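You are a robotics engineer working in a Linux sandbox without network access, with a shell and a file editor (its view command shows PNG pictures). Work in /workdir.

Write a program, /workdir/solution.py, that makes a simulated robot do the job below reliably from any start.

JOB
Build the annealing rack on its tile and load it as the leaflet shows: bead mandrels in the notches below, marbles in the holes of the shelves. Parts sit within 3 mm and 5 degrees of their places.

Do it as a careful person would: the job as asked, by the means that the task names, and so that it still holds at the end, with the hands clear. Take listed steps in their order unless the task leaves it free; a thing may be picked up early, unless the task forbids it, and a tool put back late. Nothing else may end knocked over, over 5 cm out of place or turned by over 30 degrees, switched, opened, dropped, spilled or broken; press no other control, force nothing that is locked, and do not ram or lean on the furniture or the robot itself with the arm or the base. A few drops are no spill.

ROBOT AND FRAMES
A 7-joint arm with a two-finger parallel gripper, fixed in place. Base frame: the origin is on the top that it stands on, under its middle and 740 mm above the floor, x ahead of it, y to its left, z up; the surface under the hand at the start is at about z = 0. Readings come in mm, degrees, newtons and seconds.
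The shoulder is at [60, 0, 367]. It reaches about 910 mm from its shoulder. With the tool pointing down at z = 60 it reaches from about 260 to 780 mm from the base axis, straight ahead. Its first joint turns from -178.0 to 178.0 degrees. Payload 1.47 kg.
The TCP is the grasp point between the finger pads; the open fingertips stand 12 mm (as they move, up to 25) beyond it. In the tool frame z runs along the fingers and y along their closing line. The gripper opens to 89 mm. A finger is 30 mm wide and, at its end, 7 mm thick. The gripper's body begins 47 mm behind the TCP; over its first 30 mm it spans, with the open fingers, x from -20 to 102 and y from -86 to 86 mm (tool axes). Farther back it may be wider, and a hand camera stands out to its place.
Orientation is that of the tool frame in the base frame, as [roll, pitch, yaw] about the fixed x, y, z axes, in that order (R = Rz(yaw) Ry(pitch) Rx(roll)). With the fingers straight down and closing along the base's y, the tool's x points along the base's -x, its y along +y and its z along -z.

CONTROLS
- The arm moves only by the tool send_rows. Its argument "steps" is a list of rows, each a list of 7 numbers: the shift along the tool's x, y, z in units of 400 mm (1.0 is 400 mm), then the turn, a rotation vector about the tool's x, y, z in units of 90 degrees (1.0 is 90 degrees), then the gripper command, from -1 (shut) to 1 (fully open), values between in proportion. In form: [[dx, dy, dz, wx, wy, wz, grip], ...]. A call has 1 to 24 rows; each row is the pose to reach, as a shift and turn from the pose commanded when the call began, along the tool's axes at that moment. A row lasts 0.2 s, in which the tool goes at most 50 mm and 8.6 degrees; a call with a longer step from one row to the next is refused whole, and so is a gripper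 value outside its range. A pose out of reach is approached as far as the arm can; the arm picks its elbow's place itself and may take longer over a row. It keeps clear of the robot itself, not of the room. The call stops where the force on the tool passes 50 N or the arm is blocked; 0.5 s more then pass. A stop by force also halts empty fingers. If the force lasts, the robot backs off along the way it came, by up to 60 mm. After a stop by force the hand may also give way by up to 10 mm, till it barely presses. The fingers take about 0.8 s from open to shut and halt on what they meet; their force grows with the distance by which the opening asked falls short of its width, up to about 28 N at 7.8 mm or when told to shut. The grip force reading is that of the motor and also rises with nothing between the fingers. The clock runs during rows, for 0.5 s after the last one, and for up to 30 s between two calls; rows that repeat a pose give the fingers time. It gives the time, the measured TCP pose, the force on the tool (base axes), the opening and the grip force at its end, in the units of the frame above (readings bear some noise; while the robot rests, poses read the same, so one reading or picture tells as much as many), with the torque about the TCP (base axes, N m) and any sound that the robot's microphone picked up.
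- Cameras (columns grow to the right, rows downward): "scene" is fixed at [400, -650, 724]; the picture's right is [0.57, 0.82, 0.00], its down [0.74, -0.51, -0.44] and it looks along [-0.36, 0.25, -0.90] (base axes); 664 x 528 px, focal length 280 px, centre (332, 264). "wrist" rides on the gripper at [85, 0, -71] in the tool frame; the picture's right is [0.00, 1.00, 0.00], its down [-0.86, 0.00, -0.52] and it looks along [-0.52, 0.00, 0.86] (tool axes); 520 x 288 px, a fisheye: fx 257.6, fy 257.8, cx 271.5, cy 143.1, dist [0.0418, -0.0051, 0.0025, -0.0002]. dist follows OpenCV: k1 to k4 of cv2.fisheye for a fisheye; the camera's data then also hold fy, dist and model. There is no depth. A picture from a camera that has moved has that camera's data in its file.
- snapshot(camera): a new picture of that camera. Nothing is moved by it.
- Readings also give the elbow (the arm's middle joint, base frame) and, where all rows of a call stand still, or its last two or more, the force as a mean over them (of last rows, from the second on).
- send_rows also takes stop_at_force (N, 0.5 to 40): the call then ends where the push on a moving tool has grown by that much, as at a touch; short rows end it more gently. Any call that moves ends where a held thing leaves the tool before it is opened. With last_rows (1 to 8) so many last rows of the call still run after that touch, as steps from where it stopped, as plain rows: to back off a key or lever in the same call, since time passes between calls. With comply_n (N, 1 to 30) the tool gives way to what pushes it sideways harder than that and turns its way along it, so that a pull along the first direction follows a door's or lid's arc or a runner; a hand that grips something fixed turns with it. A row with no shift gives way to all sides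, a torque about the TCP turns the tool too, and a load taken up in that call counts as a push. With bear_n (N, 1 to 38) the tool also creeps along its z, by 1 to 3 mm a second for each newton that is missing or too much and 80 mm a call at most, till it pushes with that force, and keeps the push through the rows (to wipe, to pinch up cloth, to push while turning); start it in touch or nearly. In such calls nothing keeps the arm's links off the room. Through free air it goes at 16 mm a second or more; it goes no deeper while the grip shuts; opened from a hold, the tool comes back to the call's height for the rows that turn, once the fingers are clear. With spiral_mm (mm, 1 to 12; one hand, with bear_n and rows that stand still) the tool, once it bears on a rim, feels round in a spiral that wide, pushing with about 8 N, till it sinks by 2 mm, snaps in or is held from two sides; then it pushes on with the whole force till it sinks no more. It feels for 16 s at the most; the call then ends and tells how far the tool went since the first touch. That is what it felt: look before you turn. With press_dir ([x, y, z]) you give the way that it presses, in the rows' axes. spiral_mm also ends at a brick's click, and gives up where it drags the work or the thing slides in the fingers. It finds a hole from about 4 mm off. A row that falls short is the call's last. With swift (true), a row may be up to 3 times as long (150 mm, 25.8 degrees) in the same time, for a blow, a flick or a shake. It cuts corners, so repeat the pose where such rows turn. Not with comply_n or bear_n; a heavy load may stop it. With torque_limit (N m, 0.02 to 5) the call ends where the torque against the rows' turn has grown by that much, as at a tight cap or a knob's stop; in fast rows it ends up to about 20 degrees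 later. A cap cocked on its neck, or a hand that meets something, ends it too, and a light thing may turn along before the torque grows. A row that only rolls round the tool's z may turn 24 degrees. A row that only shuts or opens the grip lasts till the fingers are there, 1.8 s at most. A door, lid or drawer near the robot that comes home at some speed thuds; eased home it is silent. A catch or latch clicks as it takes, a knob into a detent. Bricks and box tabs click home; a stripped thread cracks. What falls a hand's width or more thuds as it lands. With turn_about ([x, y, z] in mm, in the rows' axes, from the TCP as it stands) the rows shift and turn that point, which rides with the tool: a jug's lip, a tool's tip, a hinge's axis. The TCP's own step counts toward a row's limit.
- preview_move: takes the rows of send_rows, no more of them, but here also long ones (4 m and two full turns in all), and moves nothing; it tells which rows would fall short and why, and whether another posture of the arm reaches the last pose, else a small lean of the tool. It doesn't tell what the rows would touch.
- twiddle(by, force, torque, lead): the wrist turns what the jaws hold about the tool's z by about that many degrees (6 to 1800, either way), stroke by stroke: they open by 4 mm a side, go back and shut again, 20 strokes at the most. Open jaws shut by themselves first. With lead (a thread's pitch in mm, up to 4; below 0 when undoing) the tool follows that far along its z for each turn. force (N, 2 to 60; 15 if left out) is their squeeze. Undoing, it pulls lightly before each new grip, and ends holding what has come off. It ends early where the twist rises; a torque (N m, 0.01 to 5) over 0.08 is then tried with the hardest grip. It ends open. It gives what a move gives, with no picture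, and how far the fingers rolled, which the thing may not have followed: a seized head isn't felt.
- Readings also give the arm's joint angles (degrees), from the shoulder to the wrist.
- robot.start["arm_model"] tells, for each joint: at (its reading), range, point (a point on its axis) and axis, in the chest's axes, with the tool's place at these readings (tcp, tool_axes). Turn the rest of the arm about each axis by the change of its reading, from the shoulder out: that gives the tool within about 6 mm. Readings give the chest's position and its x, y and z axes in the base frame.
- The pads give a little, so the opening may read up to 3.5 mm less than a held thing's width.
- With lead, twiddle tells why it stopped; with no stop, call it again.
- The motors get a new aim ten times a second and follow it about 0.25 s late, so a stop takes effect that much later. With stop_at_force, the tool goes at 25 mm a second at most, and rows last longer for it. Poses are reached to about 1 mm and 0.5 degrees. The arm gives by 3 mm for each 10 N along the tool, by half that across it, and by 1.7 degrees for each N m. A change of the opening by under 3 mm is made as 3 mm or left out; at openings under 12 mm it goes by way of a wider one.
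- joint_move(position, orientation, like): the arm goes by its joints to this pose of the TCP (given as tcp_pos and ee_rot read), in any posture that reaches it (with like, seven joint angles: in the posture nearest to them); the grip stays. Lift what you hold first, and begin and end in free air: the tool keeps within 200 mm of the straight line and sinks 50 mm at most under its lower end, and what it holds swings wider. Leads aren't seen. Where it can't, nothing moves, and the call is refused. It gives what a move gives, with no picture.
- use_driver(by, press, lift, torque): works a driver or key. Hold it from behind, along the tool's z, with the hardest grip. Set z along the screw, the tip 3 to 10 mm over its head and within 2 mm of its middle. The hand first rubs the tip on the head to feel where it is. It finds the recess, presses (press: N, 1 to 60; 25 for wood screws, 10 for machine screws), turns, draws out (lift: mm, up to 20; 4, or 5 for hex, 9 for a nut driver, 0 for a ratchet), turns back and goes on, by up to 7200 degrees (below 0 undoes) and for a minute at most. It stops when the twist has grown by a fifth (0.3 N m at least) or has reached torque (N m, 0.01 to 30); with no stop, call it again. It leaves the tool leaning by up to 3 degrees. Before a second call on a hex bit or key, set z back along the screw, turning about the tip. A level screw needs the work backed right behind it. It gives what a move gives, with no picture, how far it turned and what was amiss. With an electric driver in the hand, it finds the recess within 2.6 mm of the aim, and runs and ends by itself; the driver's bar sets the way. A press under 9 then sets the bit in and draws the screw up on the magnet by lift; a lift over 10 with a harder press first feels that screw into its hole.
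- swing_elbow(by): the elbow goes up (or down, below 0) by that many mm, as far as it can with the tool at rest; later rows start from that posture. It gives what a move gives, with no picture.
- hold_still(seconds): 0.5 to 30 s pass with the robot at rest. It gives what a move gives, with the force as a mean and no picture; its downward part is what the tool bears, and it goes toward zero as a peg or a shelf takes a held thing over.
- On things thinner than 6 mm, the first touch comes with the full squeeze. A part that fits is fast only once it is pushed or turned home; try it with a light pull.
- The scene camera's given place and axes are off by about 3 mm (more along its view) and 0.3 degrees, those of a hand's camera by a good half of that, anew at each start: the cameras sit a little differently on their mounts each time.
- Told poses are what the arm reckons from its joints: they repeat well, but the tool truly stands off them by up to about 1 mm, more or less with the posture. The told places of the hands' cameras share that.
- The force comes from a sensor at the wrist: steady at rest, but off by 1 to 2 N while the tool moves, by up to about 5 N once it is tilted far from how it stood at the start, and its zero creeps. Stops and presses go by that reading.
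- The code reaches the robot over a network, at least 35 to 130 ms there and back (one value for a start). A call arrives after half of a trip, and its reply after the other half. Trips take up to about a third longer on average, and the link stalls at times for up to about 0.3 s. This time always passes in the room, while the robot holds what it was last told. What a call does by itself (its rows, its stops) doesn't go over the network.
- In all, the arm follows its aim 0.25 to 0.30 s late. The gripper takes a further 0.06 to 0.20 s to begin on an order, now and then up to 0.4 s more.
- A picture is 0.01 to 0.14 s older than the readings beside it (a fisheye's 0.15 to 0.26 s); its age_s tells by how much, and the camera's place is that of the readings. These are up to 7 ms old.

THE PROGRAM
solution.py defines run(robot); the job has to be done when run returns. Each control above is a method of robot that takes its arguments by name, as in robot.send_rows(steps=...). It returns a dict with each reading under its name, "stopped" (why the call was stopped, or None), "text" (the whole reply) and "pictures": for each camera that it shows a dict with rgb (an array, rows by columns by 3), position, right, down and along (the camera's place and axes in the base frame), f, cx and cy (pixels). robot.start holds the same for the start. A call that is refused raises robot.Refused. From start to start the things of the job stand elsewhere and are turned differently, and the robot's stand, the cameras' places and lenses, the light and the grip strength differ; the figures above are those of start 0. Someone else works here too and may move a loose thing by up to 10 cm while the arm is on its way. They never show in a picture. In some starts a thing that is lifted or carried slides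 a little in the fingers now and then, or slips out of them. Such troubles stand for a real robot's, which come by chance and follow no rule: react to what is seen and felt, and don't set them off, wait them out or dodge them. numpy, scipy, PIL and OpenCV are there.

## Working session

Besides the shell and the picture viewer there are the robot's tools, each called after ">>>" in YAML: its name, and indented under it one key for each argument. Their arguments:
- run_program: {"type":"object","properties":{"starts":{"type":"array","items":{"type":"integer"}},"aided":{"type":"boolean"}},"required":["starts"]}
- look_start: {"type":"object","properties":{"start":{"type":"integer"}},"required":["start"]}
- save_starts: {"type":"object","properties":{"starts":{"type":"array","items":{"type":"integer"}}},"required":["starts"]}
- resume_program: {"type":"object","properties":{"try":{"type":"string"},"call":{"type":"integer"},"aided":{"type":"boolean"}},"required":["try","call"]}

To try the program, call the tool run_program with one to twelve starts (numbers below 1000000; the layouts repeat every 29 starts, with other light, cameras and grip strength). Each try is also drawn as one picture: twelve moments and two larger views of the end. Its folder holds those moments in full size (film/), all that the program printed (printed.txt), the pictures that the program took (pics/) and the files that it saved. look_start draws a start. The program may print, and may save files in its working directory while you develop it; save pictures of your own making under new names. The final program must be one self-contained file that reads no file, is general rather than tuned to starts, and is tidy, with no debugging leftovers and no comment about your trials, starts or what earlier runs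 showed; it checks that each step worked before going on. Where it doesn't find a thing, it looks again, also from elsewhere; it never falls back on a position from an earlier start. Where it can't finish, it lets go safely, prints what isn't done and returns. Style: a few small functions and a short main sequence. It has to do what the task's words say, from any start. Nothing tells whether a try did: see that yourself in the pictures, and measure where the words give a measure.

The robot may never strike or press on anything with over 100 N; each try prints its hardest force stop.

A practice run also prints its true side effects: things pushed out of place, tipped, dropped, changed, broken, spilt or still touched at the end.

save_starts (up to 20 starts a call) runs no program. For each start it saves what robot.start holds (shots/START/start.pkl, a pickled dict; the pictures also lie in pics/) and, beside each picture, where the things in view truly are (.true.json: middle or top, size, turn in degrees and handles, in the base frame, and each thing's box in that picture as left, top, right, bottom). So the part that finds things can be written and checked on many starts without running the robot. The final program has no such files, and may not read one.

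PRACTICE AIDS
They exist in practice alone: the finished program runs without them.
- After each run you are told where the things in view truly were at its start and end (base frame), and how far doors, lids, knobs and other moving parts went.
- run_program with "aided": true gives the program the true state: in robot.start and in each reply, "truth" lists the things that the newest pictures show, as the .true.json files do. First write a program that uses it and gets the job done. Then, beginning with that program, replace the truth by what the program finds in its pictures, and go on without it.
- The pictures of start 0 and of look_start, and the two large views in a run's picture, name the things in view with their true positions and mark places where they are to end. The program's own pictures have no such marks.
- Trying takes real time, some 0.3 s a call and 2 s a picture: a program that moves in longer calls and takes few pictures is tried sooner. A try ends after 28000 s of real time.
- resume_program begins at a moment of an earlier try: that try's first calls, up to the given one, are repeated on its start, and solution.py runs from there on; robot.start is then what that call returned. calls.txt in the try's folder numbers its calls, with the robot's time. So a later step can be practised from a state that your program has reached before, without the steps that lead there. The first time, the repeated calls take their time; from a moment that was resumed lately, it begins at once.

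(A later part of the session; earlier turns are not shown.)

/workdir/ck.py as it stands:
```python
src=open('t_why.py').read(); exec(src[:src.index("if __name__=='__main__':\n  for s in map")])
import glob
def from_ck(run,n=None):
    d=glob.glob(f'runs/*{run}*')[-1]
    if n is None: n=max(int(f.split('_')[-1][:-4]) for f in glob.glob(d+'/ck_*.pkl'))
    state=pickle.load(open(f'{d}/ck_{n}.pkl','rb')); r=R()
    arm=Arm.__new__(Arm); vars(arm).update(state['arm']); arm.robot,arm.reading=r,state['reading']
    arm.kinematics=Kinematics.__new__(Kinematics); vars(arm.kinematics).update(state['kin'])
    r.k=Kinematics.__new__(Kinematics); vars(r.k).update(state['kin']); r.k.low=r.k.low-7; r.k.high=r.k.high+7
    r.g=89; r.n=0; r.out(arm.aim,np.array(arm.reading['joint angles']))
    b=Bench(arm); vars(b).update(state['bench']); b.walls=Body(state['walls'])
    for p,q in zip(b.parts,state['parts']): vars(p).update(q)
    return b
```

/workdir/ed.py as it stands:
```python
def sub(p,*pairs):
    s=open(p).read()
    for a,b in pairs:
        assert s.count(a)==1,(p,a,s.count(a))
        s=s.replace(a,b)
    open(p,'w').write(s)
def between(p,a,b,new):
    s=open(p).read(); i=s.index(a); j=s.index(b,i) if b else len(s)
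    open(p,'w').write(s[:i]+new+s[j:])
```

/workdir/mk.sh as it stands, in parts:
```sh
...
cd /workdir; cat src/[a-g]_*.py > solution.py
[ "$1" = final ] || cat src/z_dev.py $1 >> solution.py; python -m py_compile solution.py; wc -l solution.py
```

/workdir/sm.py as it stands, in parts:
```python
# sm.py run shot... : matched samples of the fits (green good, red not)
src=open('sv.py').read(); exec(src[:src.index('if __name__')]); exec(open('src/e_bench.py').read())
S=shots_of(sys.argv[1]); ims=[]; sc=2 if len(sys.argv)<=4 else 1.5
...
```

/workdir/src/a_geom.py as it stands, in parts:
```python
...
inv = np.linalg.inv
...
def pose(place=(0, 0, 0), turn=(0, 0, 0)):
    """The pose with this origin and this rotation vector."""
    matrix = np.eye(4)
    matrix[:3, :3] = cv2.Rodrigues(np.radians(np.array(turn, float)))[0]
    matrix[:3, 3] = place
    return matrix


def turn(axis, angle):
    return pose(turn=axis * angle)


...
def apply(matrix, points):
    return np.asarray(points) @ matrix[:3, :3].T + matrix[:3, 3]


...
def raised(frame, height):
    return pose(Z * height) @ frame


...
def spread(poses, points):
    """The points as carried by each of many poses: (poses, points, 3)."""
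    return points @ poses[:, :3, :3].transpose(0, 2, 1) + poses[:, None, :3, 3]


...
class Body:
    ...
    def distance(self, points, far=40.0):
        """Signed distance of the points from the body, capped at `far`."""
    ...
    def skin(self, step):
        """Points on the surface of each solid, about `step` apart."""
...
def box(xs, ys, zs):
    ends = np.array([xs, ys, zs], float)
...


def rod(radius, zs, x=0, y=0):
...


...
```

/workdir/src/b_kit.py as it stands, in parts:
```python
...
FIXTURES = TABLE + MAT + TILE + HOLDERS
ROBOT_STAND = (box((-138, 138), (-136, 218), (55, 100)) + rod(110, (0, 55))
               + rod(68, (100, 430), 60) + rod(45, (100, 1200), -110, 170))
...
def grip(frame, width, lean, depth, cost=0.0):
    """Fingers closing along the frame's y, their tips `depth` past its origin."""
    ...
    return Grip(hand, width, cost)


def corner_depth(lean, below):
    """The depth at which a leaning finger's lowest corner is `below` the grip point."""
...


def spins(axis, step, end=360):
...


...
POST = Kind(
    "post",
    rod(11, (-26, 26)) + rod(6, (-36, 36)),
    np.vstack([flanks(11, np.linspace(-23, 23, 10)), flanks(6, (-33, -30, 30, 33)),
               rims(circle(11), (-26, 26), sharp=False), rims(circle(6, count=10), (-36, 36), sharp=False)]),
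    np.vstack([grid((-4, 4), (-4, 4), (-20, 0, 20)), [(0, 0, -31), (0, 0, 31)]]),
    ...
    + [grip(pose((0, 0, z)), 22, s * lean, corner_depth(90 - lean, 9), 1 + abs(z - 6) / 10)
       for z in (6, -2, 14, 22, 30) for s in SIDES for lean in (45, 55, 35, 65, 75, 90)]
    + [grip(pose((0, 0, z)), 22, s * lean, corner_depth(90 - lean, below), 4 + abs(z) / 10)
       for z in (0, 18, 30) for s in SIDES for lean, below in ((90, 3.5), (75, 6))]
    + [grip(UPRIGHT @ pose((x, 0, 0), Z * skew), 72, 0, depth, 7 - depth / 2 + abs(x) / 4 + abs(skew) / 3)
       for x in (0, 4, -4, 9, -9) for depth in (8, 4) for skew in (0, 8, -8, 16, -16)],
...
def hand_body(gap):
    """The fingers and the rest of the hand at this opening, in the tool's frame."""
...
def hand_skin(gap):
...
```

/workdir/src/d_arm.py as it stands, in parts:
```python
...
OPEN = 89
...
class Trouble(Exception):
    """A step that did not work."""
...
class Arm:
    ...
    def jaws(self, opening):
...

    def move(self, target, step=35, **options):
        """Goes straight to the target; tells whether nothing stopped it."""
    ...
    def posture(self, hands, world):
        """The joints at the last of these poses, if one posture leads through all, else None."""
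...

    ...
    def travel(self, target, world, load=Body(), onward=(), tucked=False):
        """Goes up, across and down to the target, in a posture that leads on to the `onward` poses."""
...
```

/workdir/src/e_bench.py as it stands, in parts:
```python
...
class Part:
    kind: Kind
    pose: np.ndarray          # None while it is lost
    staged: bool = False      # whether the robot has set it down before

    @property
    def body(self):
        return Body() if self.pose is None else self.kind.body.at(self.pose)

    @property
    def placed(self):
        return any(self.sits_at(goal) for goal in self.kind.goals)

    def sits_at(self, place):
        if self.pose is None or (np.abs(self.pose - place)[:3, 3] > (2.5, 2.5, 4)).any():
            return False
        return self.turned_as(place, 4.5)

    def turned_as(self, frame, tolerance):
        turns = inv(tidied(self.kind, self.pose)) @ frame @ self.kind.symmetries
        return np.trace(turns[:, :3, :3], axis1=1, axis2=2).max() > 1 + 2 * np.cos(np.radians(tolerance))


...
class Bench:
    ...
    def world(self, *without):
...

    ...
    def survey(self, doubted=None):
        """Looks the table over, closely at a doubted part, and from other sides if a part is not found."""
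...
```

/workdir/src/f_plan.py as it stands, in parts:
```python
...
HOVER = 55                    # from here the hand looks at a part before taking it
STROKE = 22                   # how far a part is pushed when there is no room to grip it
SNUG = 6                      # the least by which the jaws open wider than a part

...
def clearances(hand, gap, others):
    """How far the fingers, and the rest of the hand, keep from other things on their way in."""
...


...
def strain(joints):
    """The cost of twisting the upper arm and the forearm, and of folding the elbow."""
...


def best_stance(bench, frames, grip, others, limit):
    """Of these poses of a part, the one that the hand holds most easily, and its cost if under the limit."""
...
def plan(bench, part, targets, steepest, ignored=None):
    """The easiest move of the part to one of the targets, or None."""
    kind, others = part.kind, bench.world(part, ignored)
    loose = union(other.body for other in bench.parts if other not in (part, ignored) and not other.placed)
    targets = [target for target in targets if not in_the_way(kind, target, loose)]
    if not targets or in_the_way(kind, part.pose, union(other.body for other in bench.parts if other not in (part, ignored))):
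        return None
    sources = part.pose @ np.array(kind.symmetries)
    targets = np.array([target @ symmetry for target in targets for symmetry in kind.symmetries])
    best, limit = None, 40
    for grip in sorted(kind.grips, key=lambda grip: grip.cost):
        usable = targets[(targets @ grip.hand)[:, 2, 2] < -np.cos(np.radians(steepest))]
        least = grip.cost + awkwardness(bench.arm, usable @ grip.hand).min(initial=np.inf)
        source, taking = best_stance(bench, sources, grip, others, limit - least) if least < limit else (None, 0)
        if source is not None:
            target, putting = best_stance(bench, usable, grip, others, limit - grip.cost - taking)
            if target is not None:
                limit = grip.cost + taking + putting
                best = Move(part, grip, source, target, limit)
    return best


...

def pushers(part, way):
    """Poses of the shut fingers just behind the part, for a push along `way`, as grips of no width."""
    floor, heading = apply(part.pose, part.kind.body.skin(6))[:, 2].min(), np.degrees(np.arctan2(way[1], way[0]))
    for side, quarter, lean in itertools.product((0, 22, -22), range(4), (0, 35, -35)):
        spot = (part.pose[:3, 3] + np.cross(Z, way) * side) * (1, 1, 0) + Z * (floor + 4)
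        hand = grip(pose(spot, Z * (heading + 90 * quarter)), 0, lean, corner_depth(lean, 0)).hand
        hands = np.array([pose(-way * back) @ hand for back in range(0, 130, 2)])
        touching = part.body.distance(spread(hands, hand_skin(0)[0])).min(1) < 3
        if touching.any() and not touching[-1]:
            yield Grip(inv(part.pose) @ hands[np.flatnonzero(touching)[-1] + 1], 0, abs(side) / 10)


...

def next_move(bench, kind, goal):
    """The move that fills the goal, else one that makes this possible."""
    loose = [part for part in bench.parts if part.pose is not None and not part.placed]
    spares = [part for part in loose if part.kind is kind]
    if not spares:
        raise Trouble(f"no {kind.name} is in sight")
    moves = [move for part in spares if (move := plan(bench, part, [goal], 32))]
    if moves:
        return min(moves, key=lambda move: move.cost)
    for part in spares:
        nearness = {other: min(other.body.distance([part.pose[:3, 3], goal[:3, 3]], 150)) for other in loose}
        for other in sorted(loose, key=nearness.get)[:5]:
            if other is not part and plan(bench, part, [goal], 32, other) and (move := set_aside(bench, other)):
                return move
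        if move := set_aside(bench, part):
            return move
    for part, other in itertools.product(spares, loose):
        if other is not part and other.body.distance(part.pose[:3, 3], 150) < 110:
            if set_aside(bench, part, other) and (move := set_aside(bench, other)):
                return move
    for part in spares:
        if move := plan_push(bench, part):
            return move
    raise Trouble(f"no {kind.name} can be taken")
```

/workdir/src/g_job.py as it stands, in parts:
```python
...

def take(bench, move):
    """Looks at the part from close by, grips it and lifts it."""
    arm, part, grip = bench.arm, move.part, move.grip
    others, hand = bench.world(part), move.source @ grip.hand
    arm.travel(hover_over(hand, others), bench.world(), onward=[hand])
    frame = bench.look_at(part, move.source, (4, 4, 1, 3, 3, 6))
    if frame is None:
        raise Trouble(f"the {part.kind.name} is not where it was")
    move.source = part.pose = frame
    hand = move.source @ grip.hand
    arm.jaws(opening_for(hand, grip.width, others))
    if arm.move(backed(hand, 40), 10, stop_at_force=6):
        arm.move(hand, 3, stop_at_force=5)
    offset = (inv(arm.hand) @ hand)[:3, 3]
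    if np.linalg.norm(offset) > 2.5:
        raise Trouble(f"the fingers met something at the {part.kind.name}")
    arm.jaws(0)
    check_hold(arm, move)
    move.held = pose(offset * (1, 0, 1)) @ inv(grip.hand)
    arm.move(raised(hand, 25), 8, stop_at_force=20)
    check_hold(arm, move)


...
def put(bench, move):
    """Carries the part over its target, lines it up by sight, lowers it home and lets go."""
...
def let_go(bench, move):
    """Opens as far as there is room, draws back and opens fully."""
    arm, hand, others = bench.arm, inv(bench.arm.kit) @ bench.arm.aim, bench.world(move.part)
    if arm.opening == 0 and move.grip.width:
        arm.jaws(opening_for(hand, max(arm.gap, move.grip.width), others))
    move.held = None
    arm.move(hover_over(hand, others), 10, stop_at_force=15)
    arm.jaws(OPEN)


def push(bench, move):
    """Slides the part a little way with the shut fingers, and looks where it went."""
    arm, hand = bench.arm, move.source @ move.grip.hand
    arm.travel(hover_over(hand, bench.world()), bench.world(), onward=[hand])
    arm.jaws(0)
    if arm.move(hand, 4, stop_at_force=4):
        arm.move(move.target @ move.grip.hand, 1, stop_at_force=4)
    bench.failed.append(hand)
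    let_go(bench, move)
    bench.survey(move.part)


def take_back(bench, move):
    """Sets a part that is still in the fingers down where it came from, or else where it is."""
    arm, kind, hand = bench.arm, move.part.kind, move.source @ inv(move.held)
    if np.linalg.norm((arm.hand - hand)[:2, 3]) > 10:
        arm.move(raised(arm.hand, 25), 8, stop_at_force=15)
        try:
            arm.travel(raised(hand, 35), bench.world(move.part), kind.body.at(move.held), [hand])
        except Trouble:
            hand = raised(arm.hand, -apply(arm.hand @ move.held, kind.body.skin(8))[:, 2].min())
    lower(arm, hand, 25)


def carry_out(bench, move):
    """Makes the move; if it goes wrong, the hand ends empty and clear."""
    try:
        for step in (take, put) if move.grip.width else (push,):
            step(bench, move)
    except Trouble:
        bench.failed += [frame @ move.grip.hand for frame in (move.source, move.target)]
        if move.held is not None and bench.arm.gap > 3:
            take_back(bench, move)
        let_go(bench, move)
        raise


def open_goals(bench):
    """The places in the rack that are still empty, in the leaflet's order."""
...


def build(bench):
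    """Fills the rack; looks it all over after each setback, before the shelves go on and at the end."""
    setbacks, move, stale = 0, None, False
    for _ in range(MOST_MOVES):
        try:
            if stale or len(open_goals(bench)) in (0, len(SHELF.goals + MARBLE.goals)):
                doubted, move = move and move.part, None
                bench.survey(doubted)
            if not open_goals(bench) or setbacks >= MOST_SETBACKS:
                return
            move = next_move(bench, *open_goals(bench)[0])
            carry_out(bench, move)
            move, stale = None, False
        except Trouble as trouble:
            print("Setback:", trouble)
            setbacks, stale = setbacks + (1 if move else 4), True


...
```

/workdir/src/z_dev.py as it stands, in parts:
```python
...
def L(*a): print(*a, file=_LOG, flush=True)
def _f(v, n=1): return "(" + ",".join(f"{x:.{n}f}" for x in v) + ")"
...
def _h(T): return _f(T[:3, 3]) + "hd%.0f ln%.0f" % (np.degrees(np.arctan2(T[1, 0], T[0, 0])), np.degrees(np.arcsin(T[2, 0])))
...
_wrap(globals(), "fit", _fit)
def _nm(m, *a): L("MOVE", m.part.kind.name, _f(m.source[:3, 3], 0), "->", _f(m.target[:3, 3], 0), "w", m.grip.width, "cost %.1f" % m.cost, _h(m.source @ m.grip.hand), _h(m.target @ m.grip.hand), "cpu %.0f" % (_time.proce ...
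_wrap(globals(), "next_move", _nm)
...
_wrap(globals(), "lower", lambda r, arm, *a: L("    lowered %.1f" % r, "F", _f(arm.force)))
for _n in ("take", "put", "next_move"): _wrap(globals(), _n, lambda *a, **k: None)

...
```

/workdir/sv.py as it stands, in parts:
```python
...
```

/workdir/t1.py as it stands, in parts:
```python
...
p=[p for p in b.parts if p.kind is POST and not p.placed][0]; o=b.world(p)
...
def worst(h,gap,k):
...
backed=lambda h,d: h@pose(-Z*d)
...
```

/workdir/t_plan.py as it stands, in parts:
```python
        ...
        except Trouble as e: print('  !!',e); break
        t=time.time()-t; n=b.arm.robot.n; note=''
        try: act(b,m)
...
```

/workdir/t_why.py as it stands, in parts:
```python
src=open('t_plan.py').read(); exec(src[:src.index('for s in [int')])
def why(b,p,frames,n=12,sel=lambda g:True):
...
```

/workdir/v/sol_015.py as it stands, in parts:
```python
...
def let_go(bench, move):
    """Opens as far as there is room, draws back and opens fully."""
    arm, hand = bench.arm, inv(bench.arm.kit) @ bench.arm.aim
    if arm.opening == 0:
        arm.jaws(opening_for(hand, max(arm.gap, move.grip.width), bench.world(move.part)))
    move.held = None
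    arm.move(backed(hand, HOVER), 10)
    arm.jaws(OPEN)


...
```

```bash
cd /workdir && export OMP_NUM_THREADS=1 OPENBLAS_NUM_THREADS=1 && cat >> t1.py <<'E'
print()
for z in (-26,-20,-12):
  for lean,roll,below in ((50,0,4),(55,0,4),(60,0,4),(65,0,4),(55,-8,4),(60,-8,4)):
    F=pose(p.pose[:3,3]+ax*z,Z*yaw)@turn(X,roll); h=grip(F,22,lean,corner_depth(lean,below)).hand
    q=arm.posture([backed(h,d) for d in (0,60,130)],o)
    print(z,lean,roll,below,worst(h,28,0),'|',worst(h,28,1),None if q is None else _f(q))
E
python t1.py | tail -18; python sv.py 016_start16 7 6 5 2
```

```text
-26 50 0 4 -4.2 at (258,103,59) tool (15,27,-8) | -4.5 at (267,104,63) tool (17,36,-23) (4,19,-24,143,-15,66,164)
-26 55 0 4 -0.6 at (259,100,56) tool (15,27,-17) | -5.8 at (262,-1,32) tool (-62,18,-85) (8,28,-25,137,-11,69,162)
-26 60 0 4 -1.1 at (208,98,13) tool (-15,-24,14) | -5.8 at (262,1,32) tool (-50,18,-85) (5,34,-21,130,-11,74,163)
-26 65 0 4 -5.9 at (260,57,32) tool (-15,23,-4) | -5.9 at (265,-29,20) tool (-62,18,-106) (3,41,-18,123,-11,79,163)
-26 55 -8 4 -1.5 at (204,97,13) tool (-15,-27,9) | -3.9 at (259,-1,34) tool (-62,18,-85) (-18,27,-4,133,-19,74,160)
-26 60 -8 4 -2.7 at (205,94,11) tool (-15,-27,9) | -3.9 at (259,1,34) tool (-50,18,-85) (-16,34,-5,127,-18,78,161)
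-20 50 0 4 -4.5 at (258,105,63) tool (15,27,5) | -7.7 at (282,107,66) tool (17,51,-29) (5,19,-25,144,-16,65,163)
-20 55 0 4 -3.1 at (259,102,58) tool (15,27,9) | -5.8 at (261,5,32) tool (-62,18,-85) (9,27,-27,138,-11,68,161)
-20 60 0 4 0.9 at (259,99,54) tool (15,27,-17) | -5.8 at (261,7,32) tool (-50,18,-85) (6,34,-22,131,-11,73,162)
-20 65 0 4 -4.1 at (259,59,34) tool (-15,23,-8) | -5.9 at (265,-23,20) tool (-62,18,-106) (4,41,-19,124,-10,78,163)
-20 55 -8 4 1.0 at (204,100,15) tool (-15,-27,5) | -5.9 at (260,109,61) tool (17,36,-15) (-18,27,-5,134,-19,73,160)
-20 60 -8 4 -0.8 at (207,98,13) tool (-15,-24,18) | -3.9 at (258,7,34) tool (-50,18,-85) (-16,33,-5,128,-18,77,161)
-12 50 0 4 -4.5 at (258,104,64) tool (10,27,-4) | -12.3 at (267,111,68) tool (17,36,-31) (6,18,-27,145,-16,64,163)
-12 55 0 4 -4.6 at (258,104,63) tool (15,27,-17) | -8.7 at (282,108,64) tool (17,51,-29) (11,27,-29,139,-11,67,161)
-12 60 0 4 -1.1 at (259,100,58) tool (15,27,-13) | -5.8 at (260,15,32) tool (-50,18,-85) (8,34,-25,133,-10,72,161)
-12 65 0 4 -0.7 at (255,62,36) tool (-15,18,-13) | -5.6 at (264,-15,20) tool (-62,18,-106) (5,41,-20,126,-10,77,163)
-12 55 -8 4 1.0 at (253,100,56) tool (5,27,5) | -7.8 at (274,107,71) tool (17,51,-29) (-18,26,-6,135,-19,72,160)
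-12 60 -8 4 0.9 at (253,100,55) tool (10,27,9) | -4.8 at (224,5,19) tool (-62,-18,-85) (-15,33,-6,129,-18,76,161)
```

View /workdir/v/a.png

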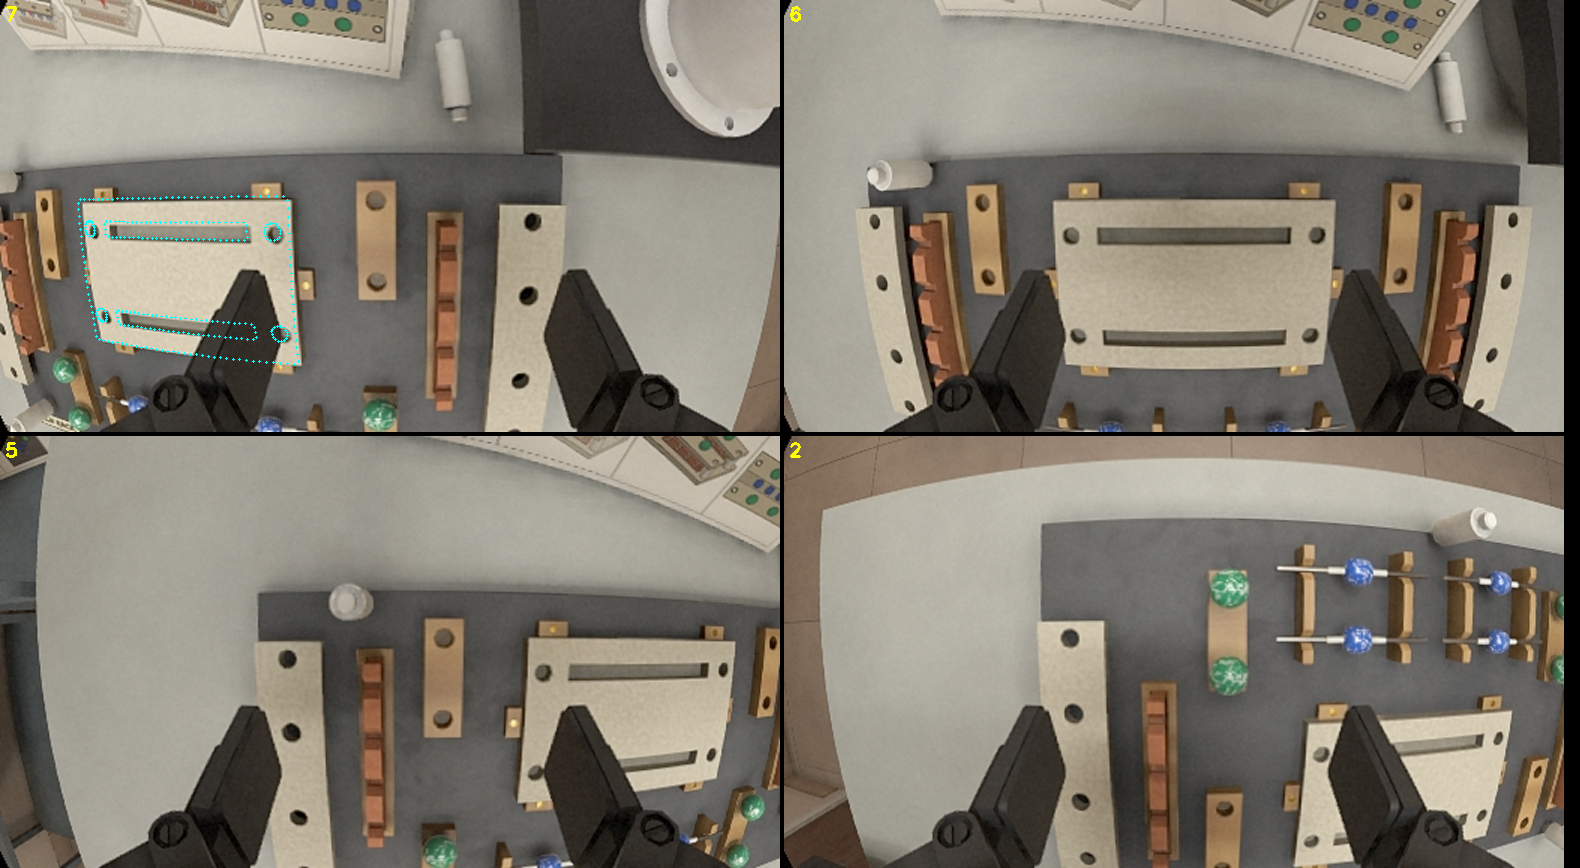

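```bash
cd /workdir && export OMP_NUM_THREADS=1 OPENBLAS_NUM_THREADS=1 && cat > t1.py <<'E'
exec(open('ck.py').read())
b=from_ck('016_start16'); arm=b.arm
p=[p for p in b.parts if p.kind is POST and not p.placed][0]; o=b.world(p)
def worst(h,gap,k):
    pts=hand_skin(gap)[k]
    P=spread(np.array([backed(h,d) for d in (0,12,30)]),pts); D=o.distance(P,30); i=np.unravel_index(D.argmin(),D.shape); return '%.1f at %s tool %s'%(D[i],_f(P[i]),_f(pts[i[1]]))
ax=p.pose[:3,2]*np.sign(p.pose[1,2]); yaw=np.degrees(np.arctan2(ax[1],ax[0]))
v=backed
for name,backed in (('vertical',v),('axial',lambda h,d: h@pose(-Z*d))):
  out=[]
  for z in (-26,-20,-14,-6):
    for lean in (35,45,50,55):
     for skew in (-20,-30,-40,-50):
      for roll in (0,-15):
       for below in (7,4):
        F=pose(p.pose[:3,3]+ax*z,Z*(yaw+skew))@turn(X,roll)
        h=grip(F,22,lean,corner_depth(lean,below)).hand
        loc=apply(inv(h),apply(p.pose,POST.body.skin(3))); loc=loc[(abs(loc[:,0])<17)&(loc[:,2]<27)]
        h=h@pose(Y*(loc[:,1].max()+loc[:,1].min())/2); gap=int(np.ptp(loc[:,1]))+6
        c=clearances(h,gap,o)
        if c[0]>0 and c[1]>0: out.append((min(c[0]*2,c[1]),z,lean,skew,roll,below,gap,h))
  print(name,len(out)); k=0
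  for r in sorted(out,key=lambda r:-r[0]):
    h=r[-1]; q=arm.posture([backed(h,d) for d in (0,60,130)],o)
    if q is not None:
        print('  ',r[1:7],_h(h),worst(h,r[6],0),'|',worst(h,r[6],1),_f(q)); k+=1
        if k>11: break
E
python t1.py
```

```text
Traceback (most recent call last):
  File "/workdir/t1.py", line 19, in <module>
    h=h@pose(Y*(loc[:,1].max()+loc[:,1].min())/2); gap=int(np.ptp(loc[:,1]))+6
                ~~~~~~~~~~~~^^
ValueError: zero-size array to reduction operation maximum which has no identity
```

```bash
cd /workdir && export OMP_NUM_THREADS=1 OPENBLAS_NUM_THREADS=1 && sed -i 's/for z in (-26,-20,-14,-6):/for z in (-18,-12,-6,0,6):/; s/^        h=h@pose(Y\*/        C=apply(inv(h),apply(p.pose,np.arange(-26,27)[:,None]*Z)); cover=((abs(C[:,0])<15)\&(C[:,2]<25)).sum()\n        if cover<8: continue\n        h=h@pose(Y*/; s/out.append((min(c\[0\]\*2,c\[1\]),z,/out.append((min(c[0]*2,c[1]),(z,int(cover)),/' t1.py && python t1.py
```

```text
vertical 1
   ((6, 9), 50, -40, -15, 7, 45) hd74 ln48 ro15 0.0 at (199,162,0) tool (-15,-30,24) | 6.6 at (247,106,80) tool (17,60,-30) (-65,11,-2,143,-17,76,151)
axial 9
   ((-6, 9), 45, -50, 0, 7, 48) hd47 ln45 ro0 5.5 at (196,160,6) tool (-15,-31,23) | 3.9 at (100,39,93) tool (-62,-18,-117) (-35,22,-21,133,-3,70,167)
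   ((0, 15), 45, -50, 0, 7, 52) hd47 ln45 ro0 2.0 at (185,163,21) tool (-10,-39,6) | 3.3 at (250,106,57) tool (17,48,-18) (-36,21,-21,134,-4,70,167)
   ((6, 11), 45, -50, 0, 4, 49) hd47 ln45 ro0 4.9 at (186,160,20) tool (-15,-38,7) | 2.5 at (251,106,60) tool (17,46,-17) (-35,21,-22,134,-4,70,167)
   ((6, 9), 55, -40, 0, 4, 39) hd57 ln55 ro0 7.6 at (202,154,8) tool (-15,-26,24) | 2.3 at (251,105,57) tool (17,42,-16) (-29,33,-19,124,-4,78,165)
   ((-6, 8), 50, -40, 0, 7, 39) hd57 ln50 ro0 4.7 at (200,151,5) tool (-15,-26,24) | 2.1 at (252,106,55) tool (17,42,-16) (-30,27,-19,130,-5,73,166)
   ((-12, 8), 35, -50, 0, 7, 52) hd47 ln35 ro0 2.0 at (186,159,12) tool (-15,-36,15) | 1.7 at (252,107,57) tool (17,48,-18) (-25,8,-34,145,-6,62,167)
   ((6, 17), 55, -40, 0, 7, 44) hd57 ln55 ro0 5.0 at (200,160,5) tool (-15,-29,24) | 0.8 at (156,51,29) tool (-62,-6,-85) (-30,33,-19,125,-4,77,165)
   ((0, 11), 55, -40, 0, 7, 41) hd57 ln55 ro0 4.8 at (200,155,5) tool (-15,-28,24) | 0.8 at (155,46,29) tool (-62,-6,-85) (-29,34,-19,124,-4,78,165)
   ((6, 9), 50, -40, -15, 7, 45) hd74 ln48 ro15 0.0 at (199,162,0) tool (-15,-30,24) | 5.3 at (107,39,83) tool (-50,-18,-117) (-58,29,-0,125,-10,78,155)
```

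```bash
cd /workdir && export OMP_NUM_THREADS=1 OPENBLAS_NUM_THREADS=1 && cat > t1.py <<'E'
exec(open('ck.py').read())
b=from_ck('016_start16'); arm=b.arm
p=[p for p in b.parts if p.kind is POST and not p.placed][0]; o=b.world(p)
def worst(h,gap,k):
    pts=hand_skin(gap)[k]
    P=spread(np.array([backed(h,d) for d in (0,12,30)]),pts); D=o.distance(P,30); i=np.unravel_index(D.argmin(),D.shape); return '%.1f at %s tool %s'%(D[i],_f(P[i]),_f(pts[i[1]]))
ax=p.pose[:3,2]*np.sign(p.pose[1,2]); yaw=np.degrees(np.arctan2(ax[1],ax[0]))
v=backed
for name,backed in (('vertical',v),):
  out=[]
  for lean in (15,25,30,35,40,45):
     for skew in (0,-15,-25):
      for roll in (-15,-22,-30,-37):
       for below in (2,3.5):
        F=pose(p.pose[:3,3]+ax*-32,Z*yaw)@turn(X,roll)@turn(Z,skew)
        h=grip(F,12,lean,corner_depth(lean,below)).hand; gap=18 if not skew else 21
        for back in range(-15,20):
            hh=pose(-ax*back)@h
            if p.body.distance(apply(hh,hand_body(gap)[0].skin(2))).min()>1.5: break
        h=hh; C=apply(inv(h),apply(p.pose,np.arange(-36,37)[:,None]*Z)); cover=((abs(C[:,0])<15)&(C[:,2]<25.3)).sum()
        c=clearances(h,gap,o)
        if c[0]>0 and c[1]>0: out.append((min(c[0]*4,c[1]),(back,int(cover)),lean,skew,roll,below,gap,h))
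  print(name,len(out)); k=0
  for r in sorted(out,key=lambda r:-r[0]):
    h=r[-1]; q=arm.posture([backed(h,d) for d in (0,60,130)],o)
    if q is not None:
        print('  ',r[1:7],_h(h),worst(h,r[6],0),'|',worst(h,r[6],1),_f(q)); k+=1
        if k>15: break
E
python t1.py
```

```text
vertical 19
   ((-8, 0), 40, -25, -15, 2, 21) hd85 ln45 ro14 3.0 at (206,125,3) tool (-15,-18,25) | 9.2 at (247,93,77) tool (17,48,-29) (-55,7,-2,145,-19,73,150)
   ((0, 0), 35, -25, -15, 3.5, 21) hd83 ln40 ro14 1.8 at (208,119,2) tool (-15,-18,25) | 8.0 at (251,92,77) tool (17,48,-29) (-56,3,-2,148,-17,70,148)
   ((-7, 0), 40, -25, -15, 3.5, 21) hd85 ln45 ro14 1.7 at (207,125,2) tool (-15,-18,25) | 8.4 at (248,93,76) tool (17,48,-29) (-54,7,-2,146,-19,73,150)
   ((-10, 0), 45, -25, -15, 2, 21) hd88 ln49 ro14 2.9 at (206,125,3) tool (-15,-18,25) | 5.8 at (161,19,34) tool (-62,-18,-85) (-52,12,-2,142,-20,77,152)
   ((-3, 0), 30, -15, -22, 2, 21) hd95 ln33 ro21 1.2 at (211,118,1) tool (-15,-18,25) | 6.3 at (248,96,77) tool (6,48,-29) (-59,5,-2,147,-17,68,134)
   ((-7, 0), 35, -25, -15, 2, 21) hd83 ln40 ro14 3.1 at (207,125,3) tool (-15,-18,25) | 4.8 at (249,98,78) tool (17,48,-29) (-57,3,-2,149,-18,70,148)
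   ((2, 0), 30, -25, -15, 2, 21) hd81 ln35 ro14 3.2 at (208,116,3) tool (-15,-18,25) | 4.8 at (252,95,79) tool (17,48,-29) (-58,-1,-1,151,-16,67,146)
   ((-9, 0), 35, -15, -22, 2, 21) hd98 ln38 ro21 1.2 at (210,123,1) tool (-15,-18,25) | 6.9 at (150,79,35) tool (-22,-54,-47) (-57,8,-2,145,-20,71,136)
   ((-8, 0), 45, -25, -15, 3.5, 21) hd88 ln49 ro14 1.6 at (207,125,2) tool (-15,-18,25) | 4.5 at (162,18,33) tool (-62,-18,-85) (-52,12,-2,142,-20,76,152)
   ((7, 0), 25, -15, -22, 2, 21) hd93 ln29 ro21 1.1 at (207,101,15) tool (-15,-16,9) | 4.6 at (249,102,83) tool (17,48,-29) (-61,2,-1,148,-14,65,131)
   ((-9, 0), 45, -15, -15, 3.5, 21) hd97 ln47 ro14 2.1 at (209,122,2) tool (-15,-18,25) | 3.6 at (254,95,76) tool (17,48,-29) (-48,8,-2,146,-23,73,148)
   ((-11, 0), 45, -15, -15, 2, 21) hd97 ln47 ro14 3.4 at (208,123,3) tool (-15,-18,25) | 3.4 at (253,96,77) tool (17,48,-29) (-48,8,-2,146,-23,74,148)
   ((2, 0), 30, -25, -22, 2, 21) hd86 ln37 ro20 0.6 at (209,116,1) tool (-15,-18,25) | 9.3 at (177,99,23) tool (-17,-32,-15) (-61,7,-2,144,-15,71,140)
   ((-10, 0), 40, -15, -22, 2, 21) hd101 ln42 ro21 1.1 at (209,123,1) tool (-15,-18,25) | 2.4 at (151,75,30) tool (-22,-54,-47) (-54,11,-2,142,-21,74,139)
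   ((-7, 0), 35, -25, -22, 2, 21) hd89 ln41 ro20 0.5 at (208,125,1) tool (-15,-18,25) | 3.8 at (99,36,93) tool (-22,-54,-139) (-60,11,-2,142,-17,74,142)
   ((-8, 0), 40, -25, -22, 2, 21) hd92 ln46 ro20 0.4 at (208,125,0) tool (-15,-18,25) | 3.0 at (104,41,84) tool (-11,-54,-127) (-57,15,-2,139,-18,77,144)
```

```bash
cd /workdir && export OMP_NUM_THREADS=1 OPENBLAS_NUM_THREADS=1; cat > t1.py <<'E'
exec(open('ck.py').read())
b=from_ck('016_start16'); arm=b.arm
p=[p for p in b.parts if p.kind is POST and not p.placed][0]; o=b.world(p)
def worst(h,gap,k):
    pts=hand_skin(gap)[k]
    P=spread(np.array([backed(h,d) for d in (0,12,30)]),pts); D=o.distance(P,30); i=np.unravel_index(D.argmin(),D.shape); return '%.1f at %s'%(D[i],_f(P[i]))
v=backed
for c0,yaw in (((210,160),97),((200,160),97),((196,160),97),((198,150),97),((200,158),82),((200,155),67),((215,158),82),((215,158),67)):
 ax=turn(Z,yaw)[:3,0]
 for name,backed in (('vertical',v),('axial',lambda h,d: h@pose(-Z*d))):
  out=[]
  for z in (-22,-14,-6,2):
    for lean in (0,15,25,35,45,55):
      if -z-0.4*(40-lean)>=19: continue
      for roll in (0,-15):
       for below in (9,4):
        F=pose(np.r_[c0,11]+ax*z,Z*yaw)@turn(X,roll)
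        h=grip(F,22,lean,corner_depth(lean,below)).hand
        c=clearances(h,28,o)
        if c[0]>0.6 and c[1]>2: out.append((min(c[0]*4,c[1]),z,lean,roll,below,h))
  print(c0,yaw,name,len(out),end=' '); k=0
  for r in sorted(out,key=lambda r:-r[0]):
    h=r[-1]; q=arm.posture([backed(h,d) for d in (0,60,130)],o)
    if q is not None:
        print(r[1:5],worst(h,28,0),'|',worst(h,28,1),_f(q),end=''); break
  print()
E
python t1.py
```

```text
(210, 160) 97 vertical 0 
(210, 160) 97 axial 0 
(200, 160) 97 vertical 1 (-14, 15, -15, 4) 1.6 at (182,158,10) | 2.1 at (252,125,87) (-70,-13,-1,161,-15,51,112)
(200, 160) 97 axial 1 (-14, 15, -15, 4) 1.6 at (182,158,10) | 2.1 at (252,125,87) (-64,-11,0,160,-12,51,116)
(196, 160) 97 vertical 5 (-14, 15, -15, 4) 1.8 at (181,159,11) | 6.1 at (248,125,87) (-70,-13,-1,160,-15,51,112)
(196, 160) 97 axial 5 (-14, 15, -15, 4) 1.8 at (181,159,11) | 6.1 at (248,125,87) (-65,-10,0,159,-12,51,116)
(198, 150) 97 vertical 7 (-6, 15, -15, 4) 2.0 at (181,127,2) | 5.1 at (249,123,87) (-69,-13,-1,160,-15,51,112)
(198, 150) 97 axial 7 (-6, 15, -15, 4) 2.0 at (181,127,2) | 5.1 at (249,123,87) (-64,-10,0,159,-12,51,116)
(200, 158) 82 vertical 13 (-14, 45, 0, 4) 7.2 at (175,130,7) | 9.1 at (246,95,84) (-25,-3,-22,156,-29,68,163)
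(200, 158) 82 axial 13 (-14, 45, 0, 4) 7.2 at (175,130,7) | 9.1 at (246,95,84) (-18,17,-19,140,-17,65,163)
(200, 155) 67 vertical 16 (-14, 35, 0, 4) 7.2 at (169,136,7) | 17.7 at (242,86,76) (-39,-8,-18,157,-24,64,163)
(200, 155) 67 axial 16 (-14, 35, 0, 4) 7.2 at (169,136,7) | 17.7 at (242,86,76) (-34,7,-16,145,-16,61,164)
(215, 158) 82 vertical 1 (-14, 45, -15, 4) 1.9 at (192,130,2) | 7.5 at (253,92,86) (-53,6,-2,147,-24,71,144)
(215, 158) 82 axial 1 (-14, 45, -15, 4) 1.9 at (192,130,2) | 7.5 at (253,92,86) (-44,21,-0,133,-17,71,150)
(215, 158) 67 vertical 17 (-14, 45, 0, 4) 7.2 at (183,137,7) | 11.0 at (244,95,68) (-30,0,-22,152,-21,70,166)
(215, 158) 67 axial 17 (-14, 45, 0, 4) 7.2 at (183,137,7) | 11.0 at (244,95,68) (-25,20,-20,135,-11,68,164)
```

```bash
cd /workdir && export OMP_NUM_THREADS=1 OPENBLAS_NUM_THREADS=1 && cat > e1.py <<'E'
from ed import *
between('src/f_plan.py','def pushers','def next_move','''def push_paths(part, way):
    """Paths of the shut hand that come down behind the part, push it along `way` and leave it again."""
    floor = apply(part.pose, part.kind.body.skin(6))[:, 2].min()
    for side, heading, lean in itertools.product((0, 22, -22), range(0, 360, 20), (0, 30, -30, 40, -40)):
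        spot = (part.pose[:3, 3] + np.cross(Z, way) * side) * (1, 1, 0) + Z * (floor + 4)
        hand = grip(pose(spot, Z * heading), 0, lean, corner_depth(lean, 0)).hand
        backs = np.arange(0, 130, 2)
        tips = apply(hand, box((-15, 15), (-9, 9), (0, 25)).skin(5)) - way * backs[:, None, None]
        touching = part.body.distance(tips).min(1) < 3
        if touching.any() and not touching[-1]:
            start = pose(-way * (backs[touching][-1] + 2)) @ hand
            end = pose(way * (STROKE + 3)) @ start
            before, after = start @ pose(-Z * 70), end @ pose(-Z * 70)
            yield np.array([raised(before, 70), before, start, end, after, raised(after, 70)])


def push_cost(bench, path, others):
    hands = np.concatenate([np.linspace(first, last, 3) for first, last in zip(path, path[1:])])
    fingers, rest = (others.distance(spread(hands, points), 20).min() for points in hand_skin(0))
    joints = bench.arm.posture(path, others) if fingers > 2 and rest > 5 else None
    return np.inf if joints is None else 10 / fingers + 30 / rest + strain(joints)


def plan_push(bench, part):
    """The path of a push after which the part can be gripped, or None."""
    kind, others, ways = part.kind, bench.world(part), []
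    for way in np.array(spins(Z, 30))[:, :3, 0]:
        target = pose(way * STROKE) @ part.pose
        if others.distance(apply(target, kind.body.skin(6))).min() > -3:
            costs = [grip.cost + best_stance(bench, target @ kind.symmetries, grip, others, 25)[1] for grip in kind.grips]
            ways += [(min(costs), way)] if min(costs) < 25 else []
    for _, way in sorted(ways, key=lambda pair: pair[0]):
        paths = [(push_cost(bench, path, others), path) for path in push_paths(part, way)]
        cost, path = min(paths, key=lambda pair: pair[0], default=(np.inf, None))
        if cost < 20:
            return path
    return None


''')
sub('src/f_plan.py',('''    for part in spares:
        if move := plan_push(bench, part):
            return move
    raise Trouble(f"no {kind.name} can be taken")
''','''    return None
'''),('''"""The move that fills the goal, else one that makes this possible."""''','''"""The move that fills the goal, else one that makes this possible, or None."""'''),
('STROKE = 22 ','STROKE = 28 '))
between('src/g_job.py','def push(bench, move):','def take_back','''def nudge(bench, kind):
    """Pushes a part that no grip can get at a little way, with the shut fingers, and looks where it went."""
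    arm = bench.arm
    for part in bench.parts:
        if part.kind is kind and part.loose and (path := plan_push(bench, part)) is not None:
            arm.travel(path[0], bench.world(), onward=path[:0:-1])
            arm.jaws(0)
            if arm.move(path[1], 8, stop_at_force=4) and arm.move(path[2], 3, stop_at_force=4):
                arm.move(path[3], 1.5, stop_at_force=4)
            back = arm.hand @ pose(-Z * 70)
            for hand in (back, raised(back, 70)):
                arm.move(hand, 10, stop_at_force=15)
            arm.jaws(OPEN)
            bench.survey(part)
            return
    raise Trouble(f"no {kind.name} can be taken")


''')
sub('src/g_job.py',('''        for step in (take, put) if move.grip.width else (push,):
            step(bench, move)
''','''        take(bench, move)
        put(bench, move)
'''),('if arm.opening == 0 and move.grip.width:','if arm.opening == 0:'),
('''            move = next_move(bench, *open_goals(bench)[0])
            carry_out(bench, move)
''','''            kind, goal = open_goals(bench)[0]
            if move := next_move(bench, kind, goal):
                carry_out(bench, move)
            else:
                nudge(bench, kind)
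'''))
sub('src/e_bench.py',('''    def sits_at(self, place):''','''    @property
    def loose(self):
        return self.pose is not None and not self.placed

    def sits_at(self, place):'''))
sub('src/f_plan.py',('loose = [part for part in bench.parts if part.pose is not None and not part.placed]','loose = [part for part in bench.parts if part.loose]'))
sub('src/b_kit.py',('''       for z in (6, -2, 14, 22, 30) for s in SIDES for lean in (45, 55, 35, 65, 75, 90)]
    + [grip(pose((0, 0, z)), 22, s * lean, corner_depth(90 - lean, below), 4 + abs(z) / 10)
       for z in (0, 18, 30) for s in SIDES for lean, below in ((90, 3.5), (75, 6))]
''','''       for z in (6, -2, 14, 22, 30) for s in SIDES for lean in (45, 55, 35, 65, 75, 90) if z < 0.4 * lean - 1]
    + [grip(pose((0, 0, z)), 22, s * lean, corner_depth(90 - lean, below), 4 + abs(z) / 10)
       for z in (0, 10, 18, 30) for s in SIDES for lean, below in ((90, 3.5), (75, 4), (75, 6), (55, 4.5), (45, 5))
       if z < 0.4 * lean - 5]
'''))
sub('src/z_dev.py',('def _nm(m, *a): L(','def _nm(m, *a): L("MOVE none") if m is None else L('),('for _n in ("take", "put", "next_move")','for _n in ("take", "put", "next_move", "nudge")'))
sub('t_plan.py',("        t=time.time()-t; n=","        if m is None: print('  !! none'); break\n        t=time.time()-t; n="))
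E
python e1.py && ./mk.sh && cat > t1.py <<'E'
exec(open('ck.py').read())
b=from_ck('016_start16'); arm=b.arm
p=[p for p in b.parts if p.kind is POST and not p.placed][0]; o=b.world(p)
t=time.time(); path=plan_push(b,p); print(time.time()-t)
if path is not None:
    print(push_cost(b,path,o))
    for h in path: print(_f(h[:3,3]),_h(h),_f(apply(h,(0,0,25))),[round(o.distance(apply(h,x),30).min(),1) for x in hand_skin(0)],_f(arm.posture([h],o)))
E
python t1.py
```

```text
1593 solution.py
55.01394748687744
```

```bash
cd /workdir && export OMP_NUM_THREADS=1 OPENBLAS_NUM_THREADS=1 && cat > t1.py <<'E'
exec(open('ck.py').read())
b=from_ck('016_start16'); arm=b.arm
p=[p for p in b.parts if p.kind is POST and not p.placed][0]; o=b.world(p)
for ang in (180,210):
    way=turn(Z,ang)[:3,0]; target=pose(way*STROKE)@p.pose
    print(ang,o.distance(apply(target,POST.body.skin(6))).min(),min(g.cost+best_stance(b,target@POST.symmetries,g,o,25)[1] for g in POST.grips))
    out=[]
    for path in push_paths(p,way):
        hands = np.concatenate([np.linspace(first, last, 3) for first, last in zip(path, path[1:])])
        P=[spread(hands,x) for x in hand_skin(0)]; D=[o.distance(x,20) for x in P]
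        out.append((min(D[0].min()*2,D[1].min()),path,[('%.1f'%d.min(),int(np.unravel_index(d.argmin(),d.shape)[0]),_f(x[np.unravel_index(d.argmin(),d.shape)])) for d,x in zip(D,P)]))
    for s,path,w in sorted(out,key=lambda r:-r[0])[:10]:
        q=arm.posture(path,o); print('  ',_f(apply(path[2],(0,0,25))),_h(path[2]),w,None if q is None else _f(q))
E
python t1.py
```

```text
180 -6.160502345098564 14.907076613573498
   (262,138,12) hd0 ln30 ro0 [('-0.4', 5, '(254,151,55)'), ('-0.8', 8, '(189,193,64)')] None
   (262,138,12) hd180 ln-30 ro0 [('-0.4', 5, '(254,151,55)'), ('-0.8', 8, '(189,193,64)')] (-82,-7,-0,154,4,62,4)
   (265,135,14) hd20 ln40 ro0 [('-0.5', 5, '(255,118,55)'), ('-1.9', 5, '(256,108,61)')] None
   (265,135,14) hd-160 ln-40 ro0 [('-0.5', 5, '(255,118,55)'), ('-1.9', 5, '(256,108,61)')] (-72,6,-0,144,-1,70,-1)
   (263,157,14) hd-160 ln-40 ro0 [('1.0', 5, '(253,140,55)'), ('-3.0', 7, '(181,192,58)')] (-75,6,-0,145,-4,70,-3)
   (263,157,14) hd20 ln40 ro0 [('1.0', 5, '(253,140,55)'), ('-3.0', 7, '(181,192,58)')] None
   (264,138,14) hd0 ln40 ro0 [('3.4', 4, '(251,145,53)'), ('-4.5', 7, '(186,192,55)')] None
   (264,138,14) hd180 ln-40 ro0 [('3.4', 4, '(251,145,53)'), ('-4.5', 7, '(186,192,55)')] (-84,6,-0,144,4,70,3)
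   (260,133,14) hd40 ln40 ro0 [('-0.5', 4, '(255,115,55)'), ('-5.3', 5, '(261,104,61)')] None
   (252,131,14) hd60 ln40 ro0 [('-0.5', 5, '(256,111,55)'), ('-5.3', 5, '(263,104,61)')] None
210 0.0 14.46179826405795
   (262,158,14) hd-160 ln-40 ro0 [('1.4', 5, '(252,140,55)'), ('-1.1', 5, '(184,187,55)')] (-73,6,0,144,-2,70,-2)
   (262,158,14) hd20 ln40 ro0 [('1.4', 5, '(252,140,55)'), ('-1.1', 5, '(184,187,55)')] None
   (260,158,12) hd0 ln30 ro0 [('1.2', 5, '(253,171,55)'), ('-6.1', 7, '(186,204,73)')] None
   (260,158,12) hd180 ln-30 ro0 [('1.2', 5, '(253,171,55)'), ('-6.1', 7, '(186,204,73)')] (-84,-7,0,155,4,62,4)
   (261,156,12) hd20 ln30 ro0 [('-0.9', 4, '(255,143,59)'), ('-8.2', 5, '(262,117,67)')] None
   (261,156,12) hd-160 ln-30 ro0 [('-0.9', 4, '(255,143,59)'), ('-8.2', 5, '(262,117,67)')] (-74,-7,1,155,-2,62,-2)
   (261,159,12) hd-20 ln30 ro0 [('-0.9', 4, '(255,172,59)'), ('-10.1', 4, '(189,243,133)')] None
   (258,180,12) hd20 ln30 ro0 [('-0.4', 4, '(254,168,55)'), ('-10.7', 5, '(183,210,73)')] None
   (258,180,12) hd-160 ln-30 ro0 [('-0.4', 4, '(254,168,55)'), ('-10.7', 5, '(183,210,73)')] (-79,-8,1,156,-4,62,-5)
   (262,154,14) hd-140 ln-40 ro0 [('-0.8', 4, '(254,135,59)'), ('-10.9', 5, '(269,112,66)')] (-61,5,-0,146,-8,69,-6)
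```

```bash
cd /workdir && export OMP_NUM_THREADS=1 OPENBLAS_NUM_THREADS=1 && cat > e1.py <<'E'
from ed import *
between('src/f_plan.py','def push_paths','def push_cost','''def behind(part, way, side, heading, lean):
    """The pose of the shut hand just behind the part, for a push along `way`."""
    floor = apply(part.pose, part.kind.body.skin(12))[:, 2].min()
    spot = (part.pose[:3, 3] + np.cross(Z, way) * side) * (1, 1, 0) + Z * (floor + 5)
    hand = grip(pose(spot, Z * heading), 0, lean, corner_depth(lean, 0)).hand
    backs = np.arange(130)
    tips = apply(hand, FINGERTIPS) - way * backs[:, None, None]
    return pose(-way * backs[part.body.distance(tips).min(1) < 3].max(initial=0)) @ hand


def push_paths(part, way):
    """Paths on which the shut hand comes down behind the part, pushes it along `way` and leaves it again."""
    for side, heading, lean in itertools.product((0, 12, -12, 22, -22), range(0, 360, 20), (0, 20, -20, 40, -40)):
        start = behind(part, way, side, heading, lean)
        end = pose(way * (STROKE + 3)) @ behind(part, way, side, heading, lean / 2)
        before, after = start @ pose(-Z * 70), end @ pose(-Z * 70)
        yield np.array([raised(before, 70), before, start, end, after, raised(after, 70)])


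''')
sub('src/f_plan.py',('SNUG = 6 ','FINGERTIPS = box((-15, 15), (-9, 9), (0, 25)).skin(5)\nSNUG = 6 '))
sub('src/b_kit.py',('(-136, 218), (55, 100)) + rod(110, (0, 55))','(-136, 218), (58, 100)) + rod(110, (0, 58))'))
E
python e1.py; sed -i 's/^b=from_ck(.016_start16.); arm=b.arm/&; b.walls=Body(b.walls.solids[:1])+ROBOT_STAND.at(inv(arm.kit))/; s/\[:10\]/[:14]/; s/for ang in (180,210)/for ang in (180,195,210)/' t1.py; time python t1.py | grep -v None
```

```text
180 -6.160502345098564 14.907076613573484
   (262,145,15) hd-160 ln-40 ro0 [('2.5', 5, '(252,128,56)'), ('-0.4', 5, '(254,103,67)')] (-76,-21,-0,165,-3,56,-4)
   (261,138,15) hd180 ln-40 ro0 [('5.0', 5, '(250,131,5)'), ('-0.5', 7, '(190,192,63)')] (-81,-20,-1,164,3,56,6)
   (264,135,15) hd-160 ln-40 ro0 [('1.5', 5, '(254,118,56)'), ('-0.9', 5, '(255,108,62)')] (-73,-20,-0,164,-2,56,-3)
   (261,148,15) hd180 ln-40 ro0 [('5.0', 5, '(250,141,5)'), ('-5.2', 8, '(181,202,71)')] (-83,-20,-0,165,2,56,5)
   (257,133,15) hd-140 ln-40 ro0 [('1.5', 5, '(254,113,56)'), ('-5.4', 5, '(159,31,23)')] (-66,-21,-1,165,-7,55,-11)
195 -3.862024950996158 13.470498091575713
   (260,156,15) hd-160 ln-40 ro0 [('3.7', 5, '(250,139,56)'), ('0.6', 7, '(187,190,64)')] (-76,-21,0,165,-2,56,-4)
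   (262,146,15) hd-160 ln-40 ro0 [('2.3', 5, '(252,129,56)'), ('-0.7', 5, '(254,104,67)')] (-74,-20,0,164,-2,56,-3)
   (261,149,15) hd180 ln-40 ro0 [('5.0', 5, '(250,142,5)'), ('-5.3', 5, '(184,203,73)')] (-82,-21,-0,165,3,56,6)
   (254,139,15) hd-120 ln-40 ro0 [('-1.0', 4, '(255,114,63)'), ('-8.8', 7, '(266,109,67)')] (-58,-24,-2,168,-13,55,-20)
210 0.0 14.461798264057915
   (261,157,15) hd-160 ln-40 ro0 [('3.5', 5, '(251,139,56)'), ('0.6', 5, '(183,186,56)')] (-75,-21,1,165,-1,56,-3)
   (259,168,15) hd-160 ln-40 ro0 [('4.9', 5, '(249,150,56)'), ('-8.3', 5, '(181,197,56)')] (-77,-21,1,165,-2,56,-5)
   (260,153,15) hd-140 ln-40 ro0 [('1.0', 4, '(253,134,60)'), ('-8.9', 5, '(268,111,67)')] (-67,-22,0,166,-6,56,-12)
   (260,165,15) hd-140 ln-40 ro0 [('1.5', 4, '(254,147,56)'), ('-10.3', 5, '(264,114,84)')] (-69,-23,0,167,-7,55,-13)
real	0m43.690s
user	0m39.660s
sys	0m1.967s
```

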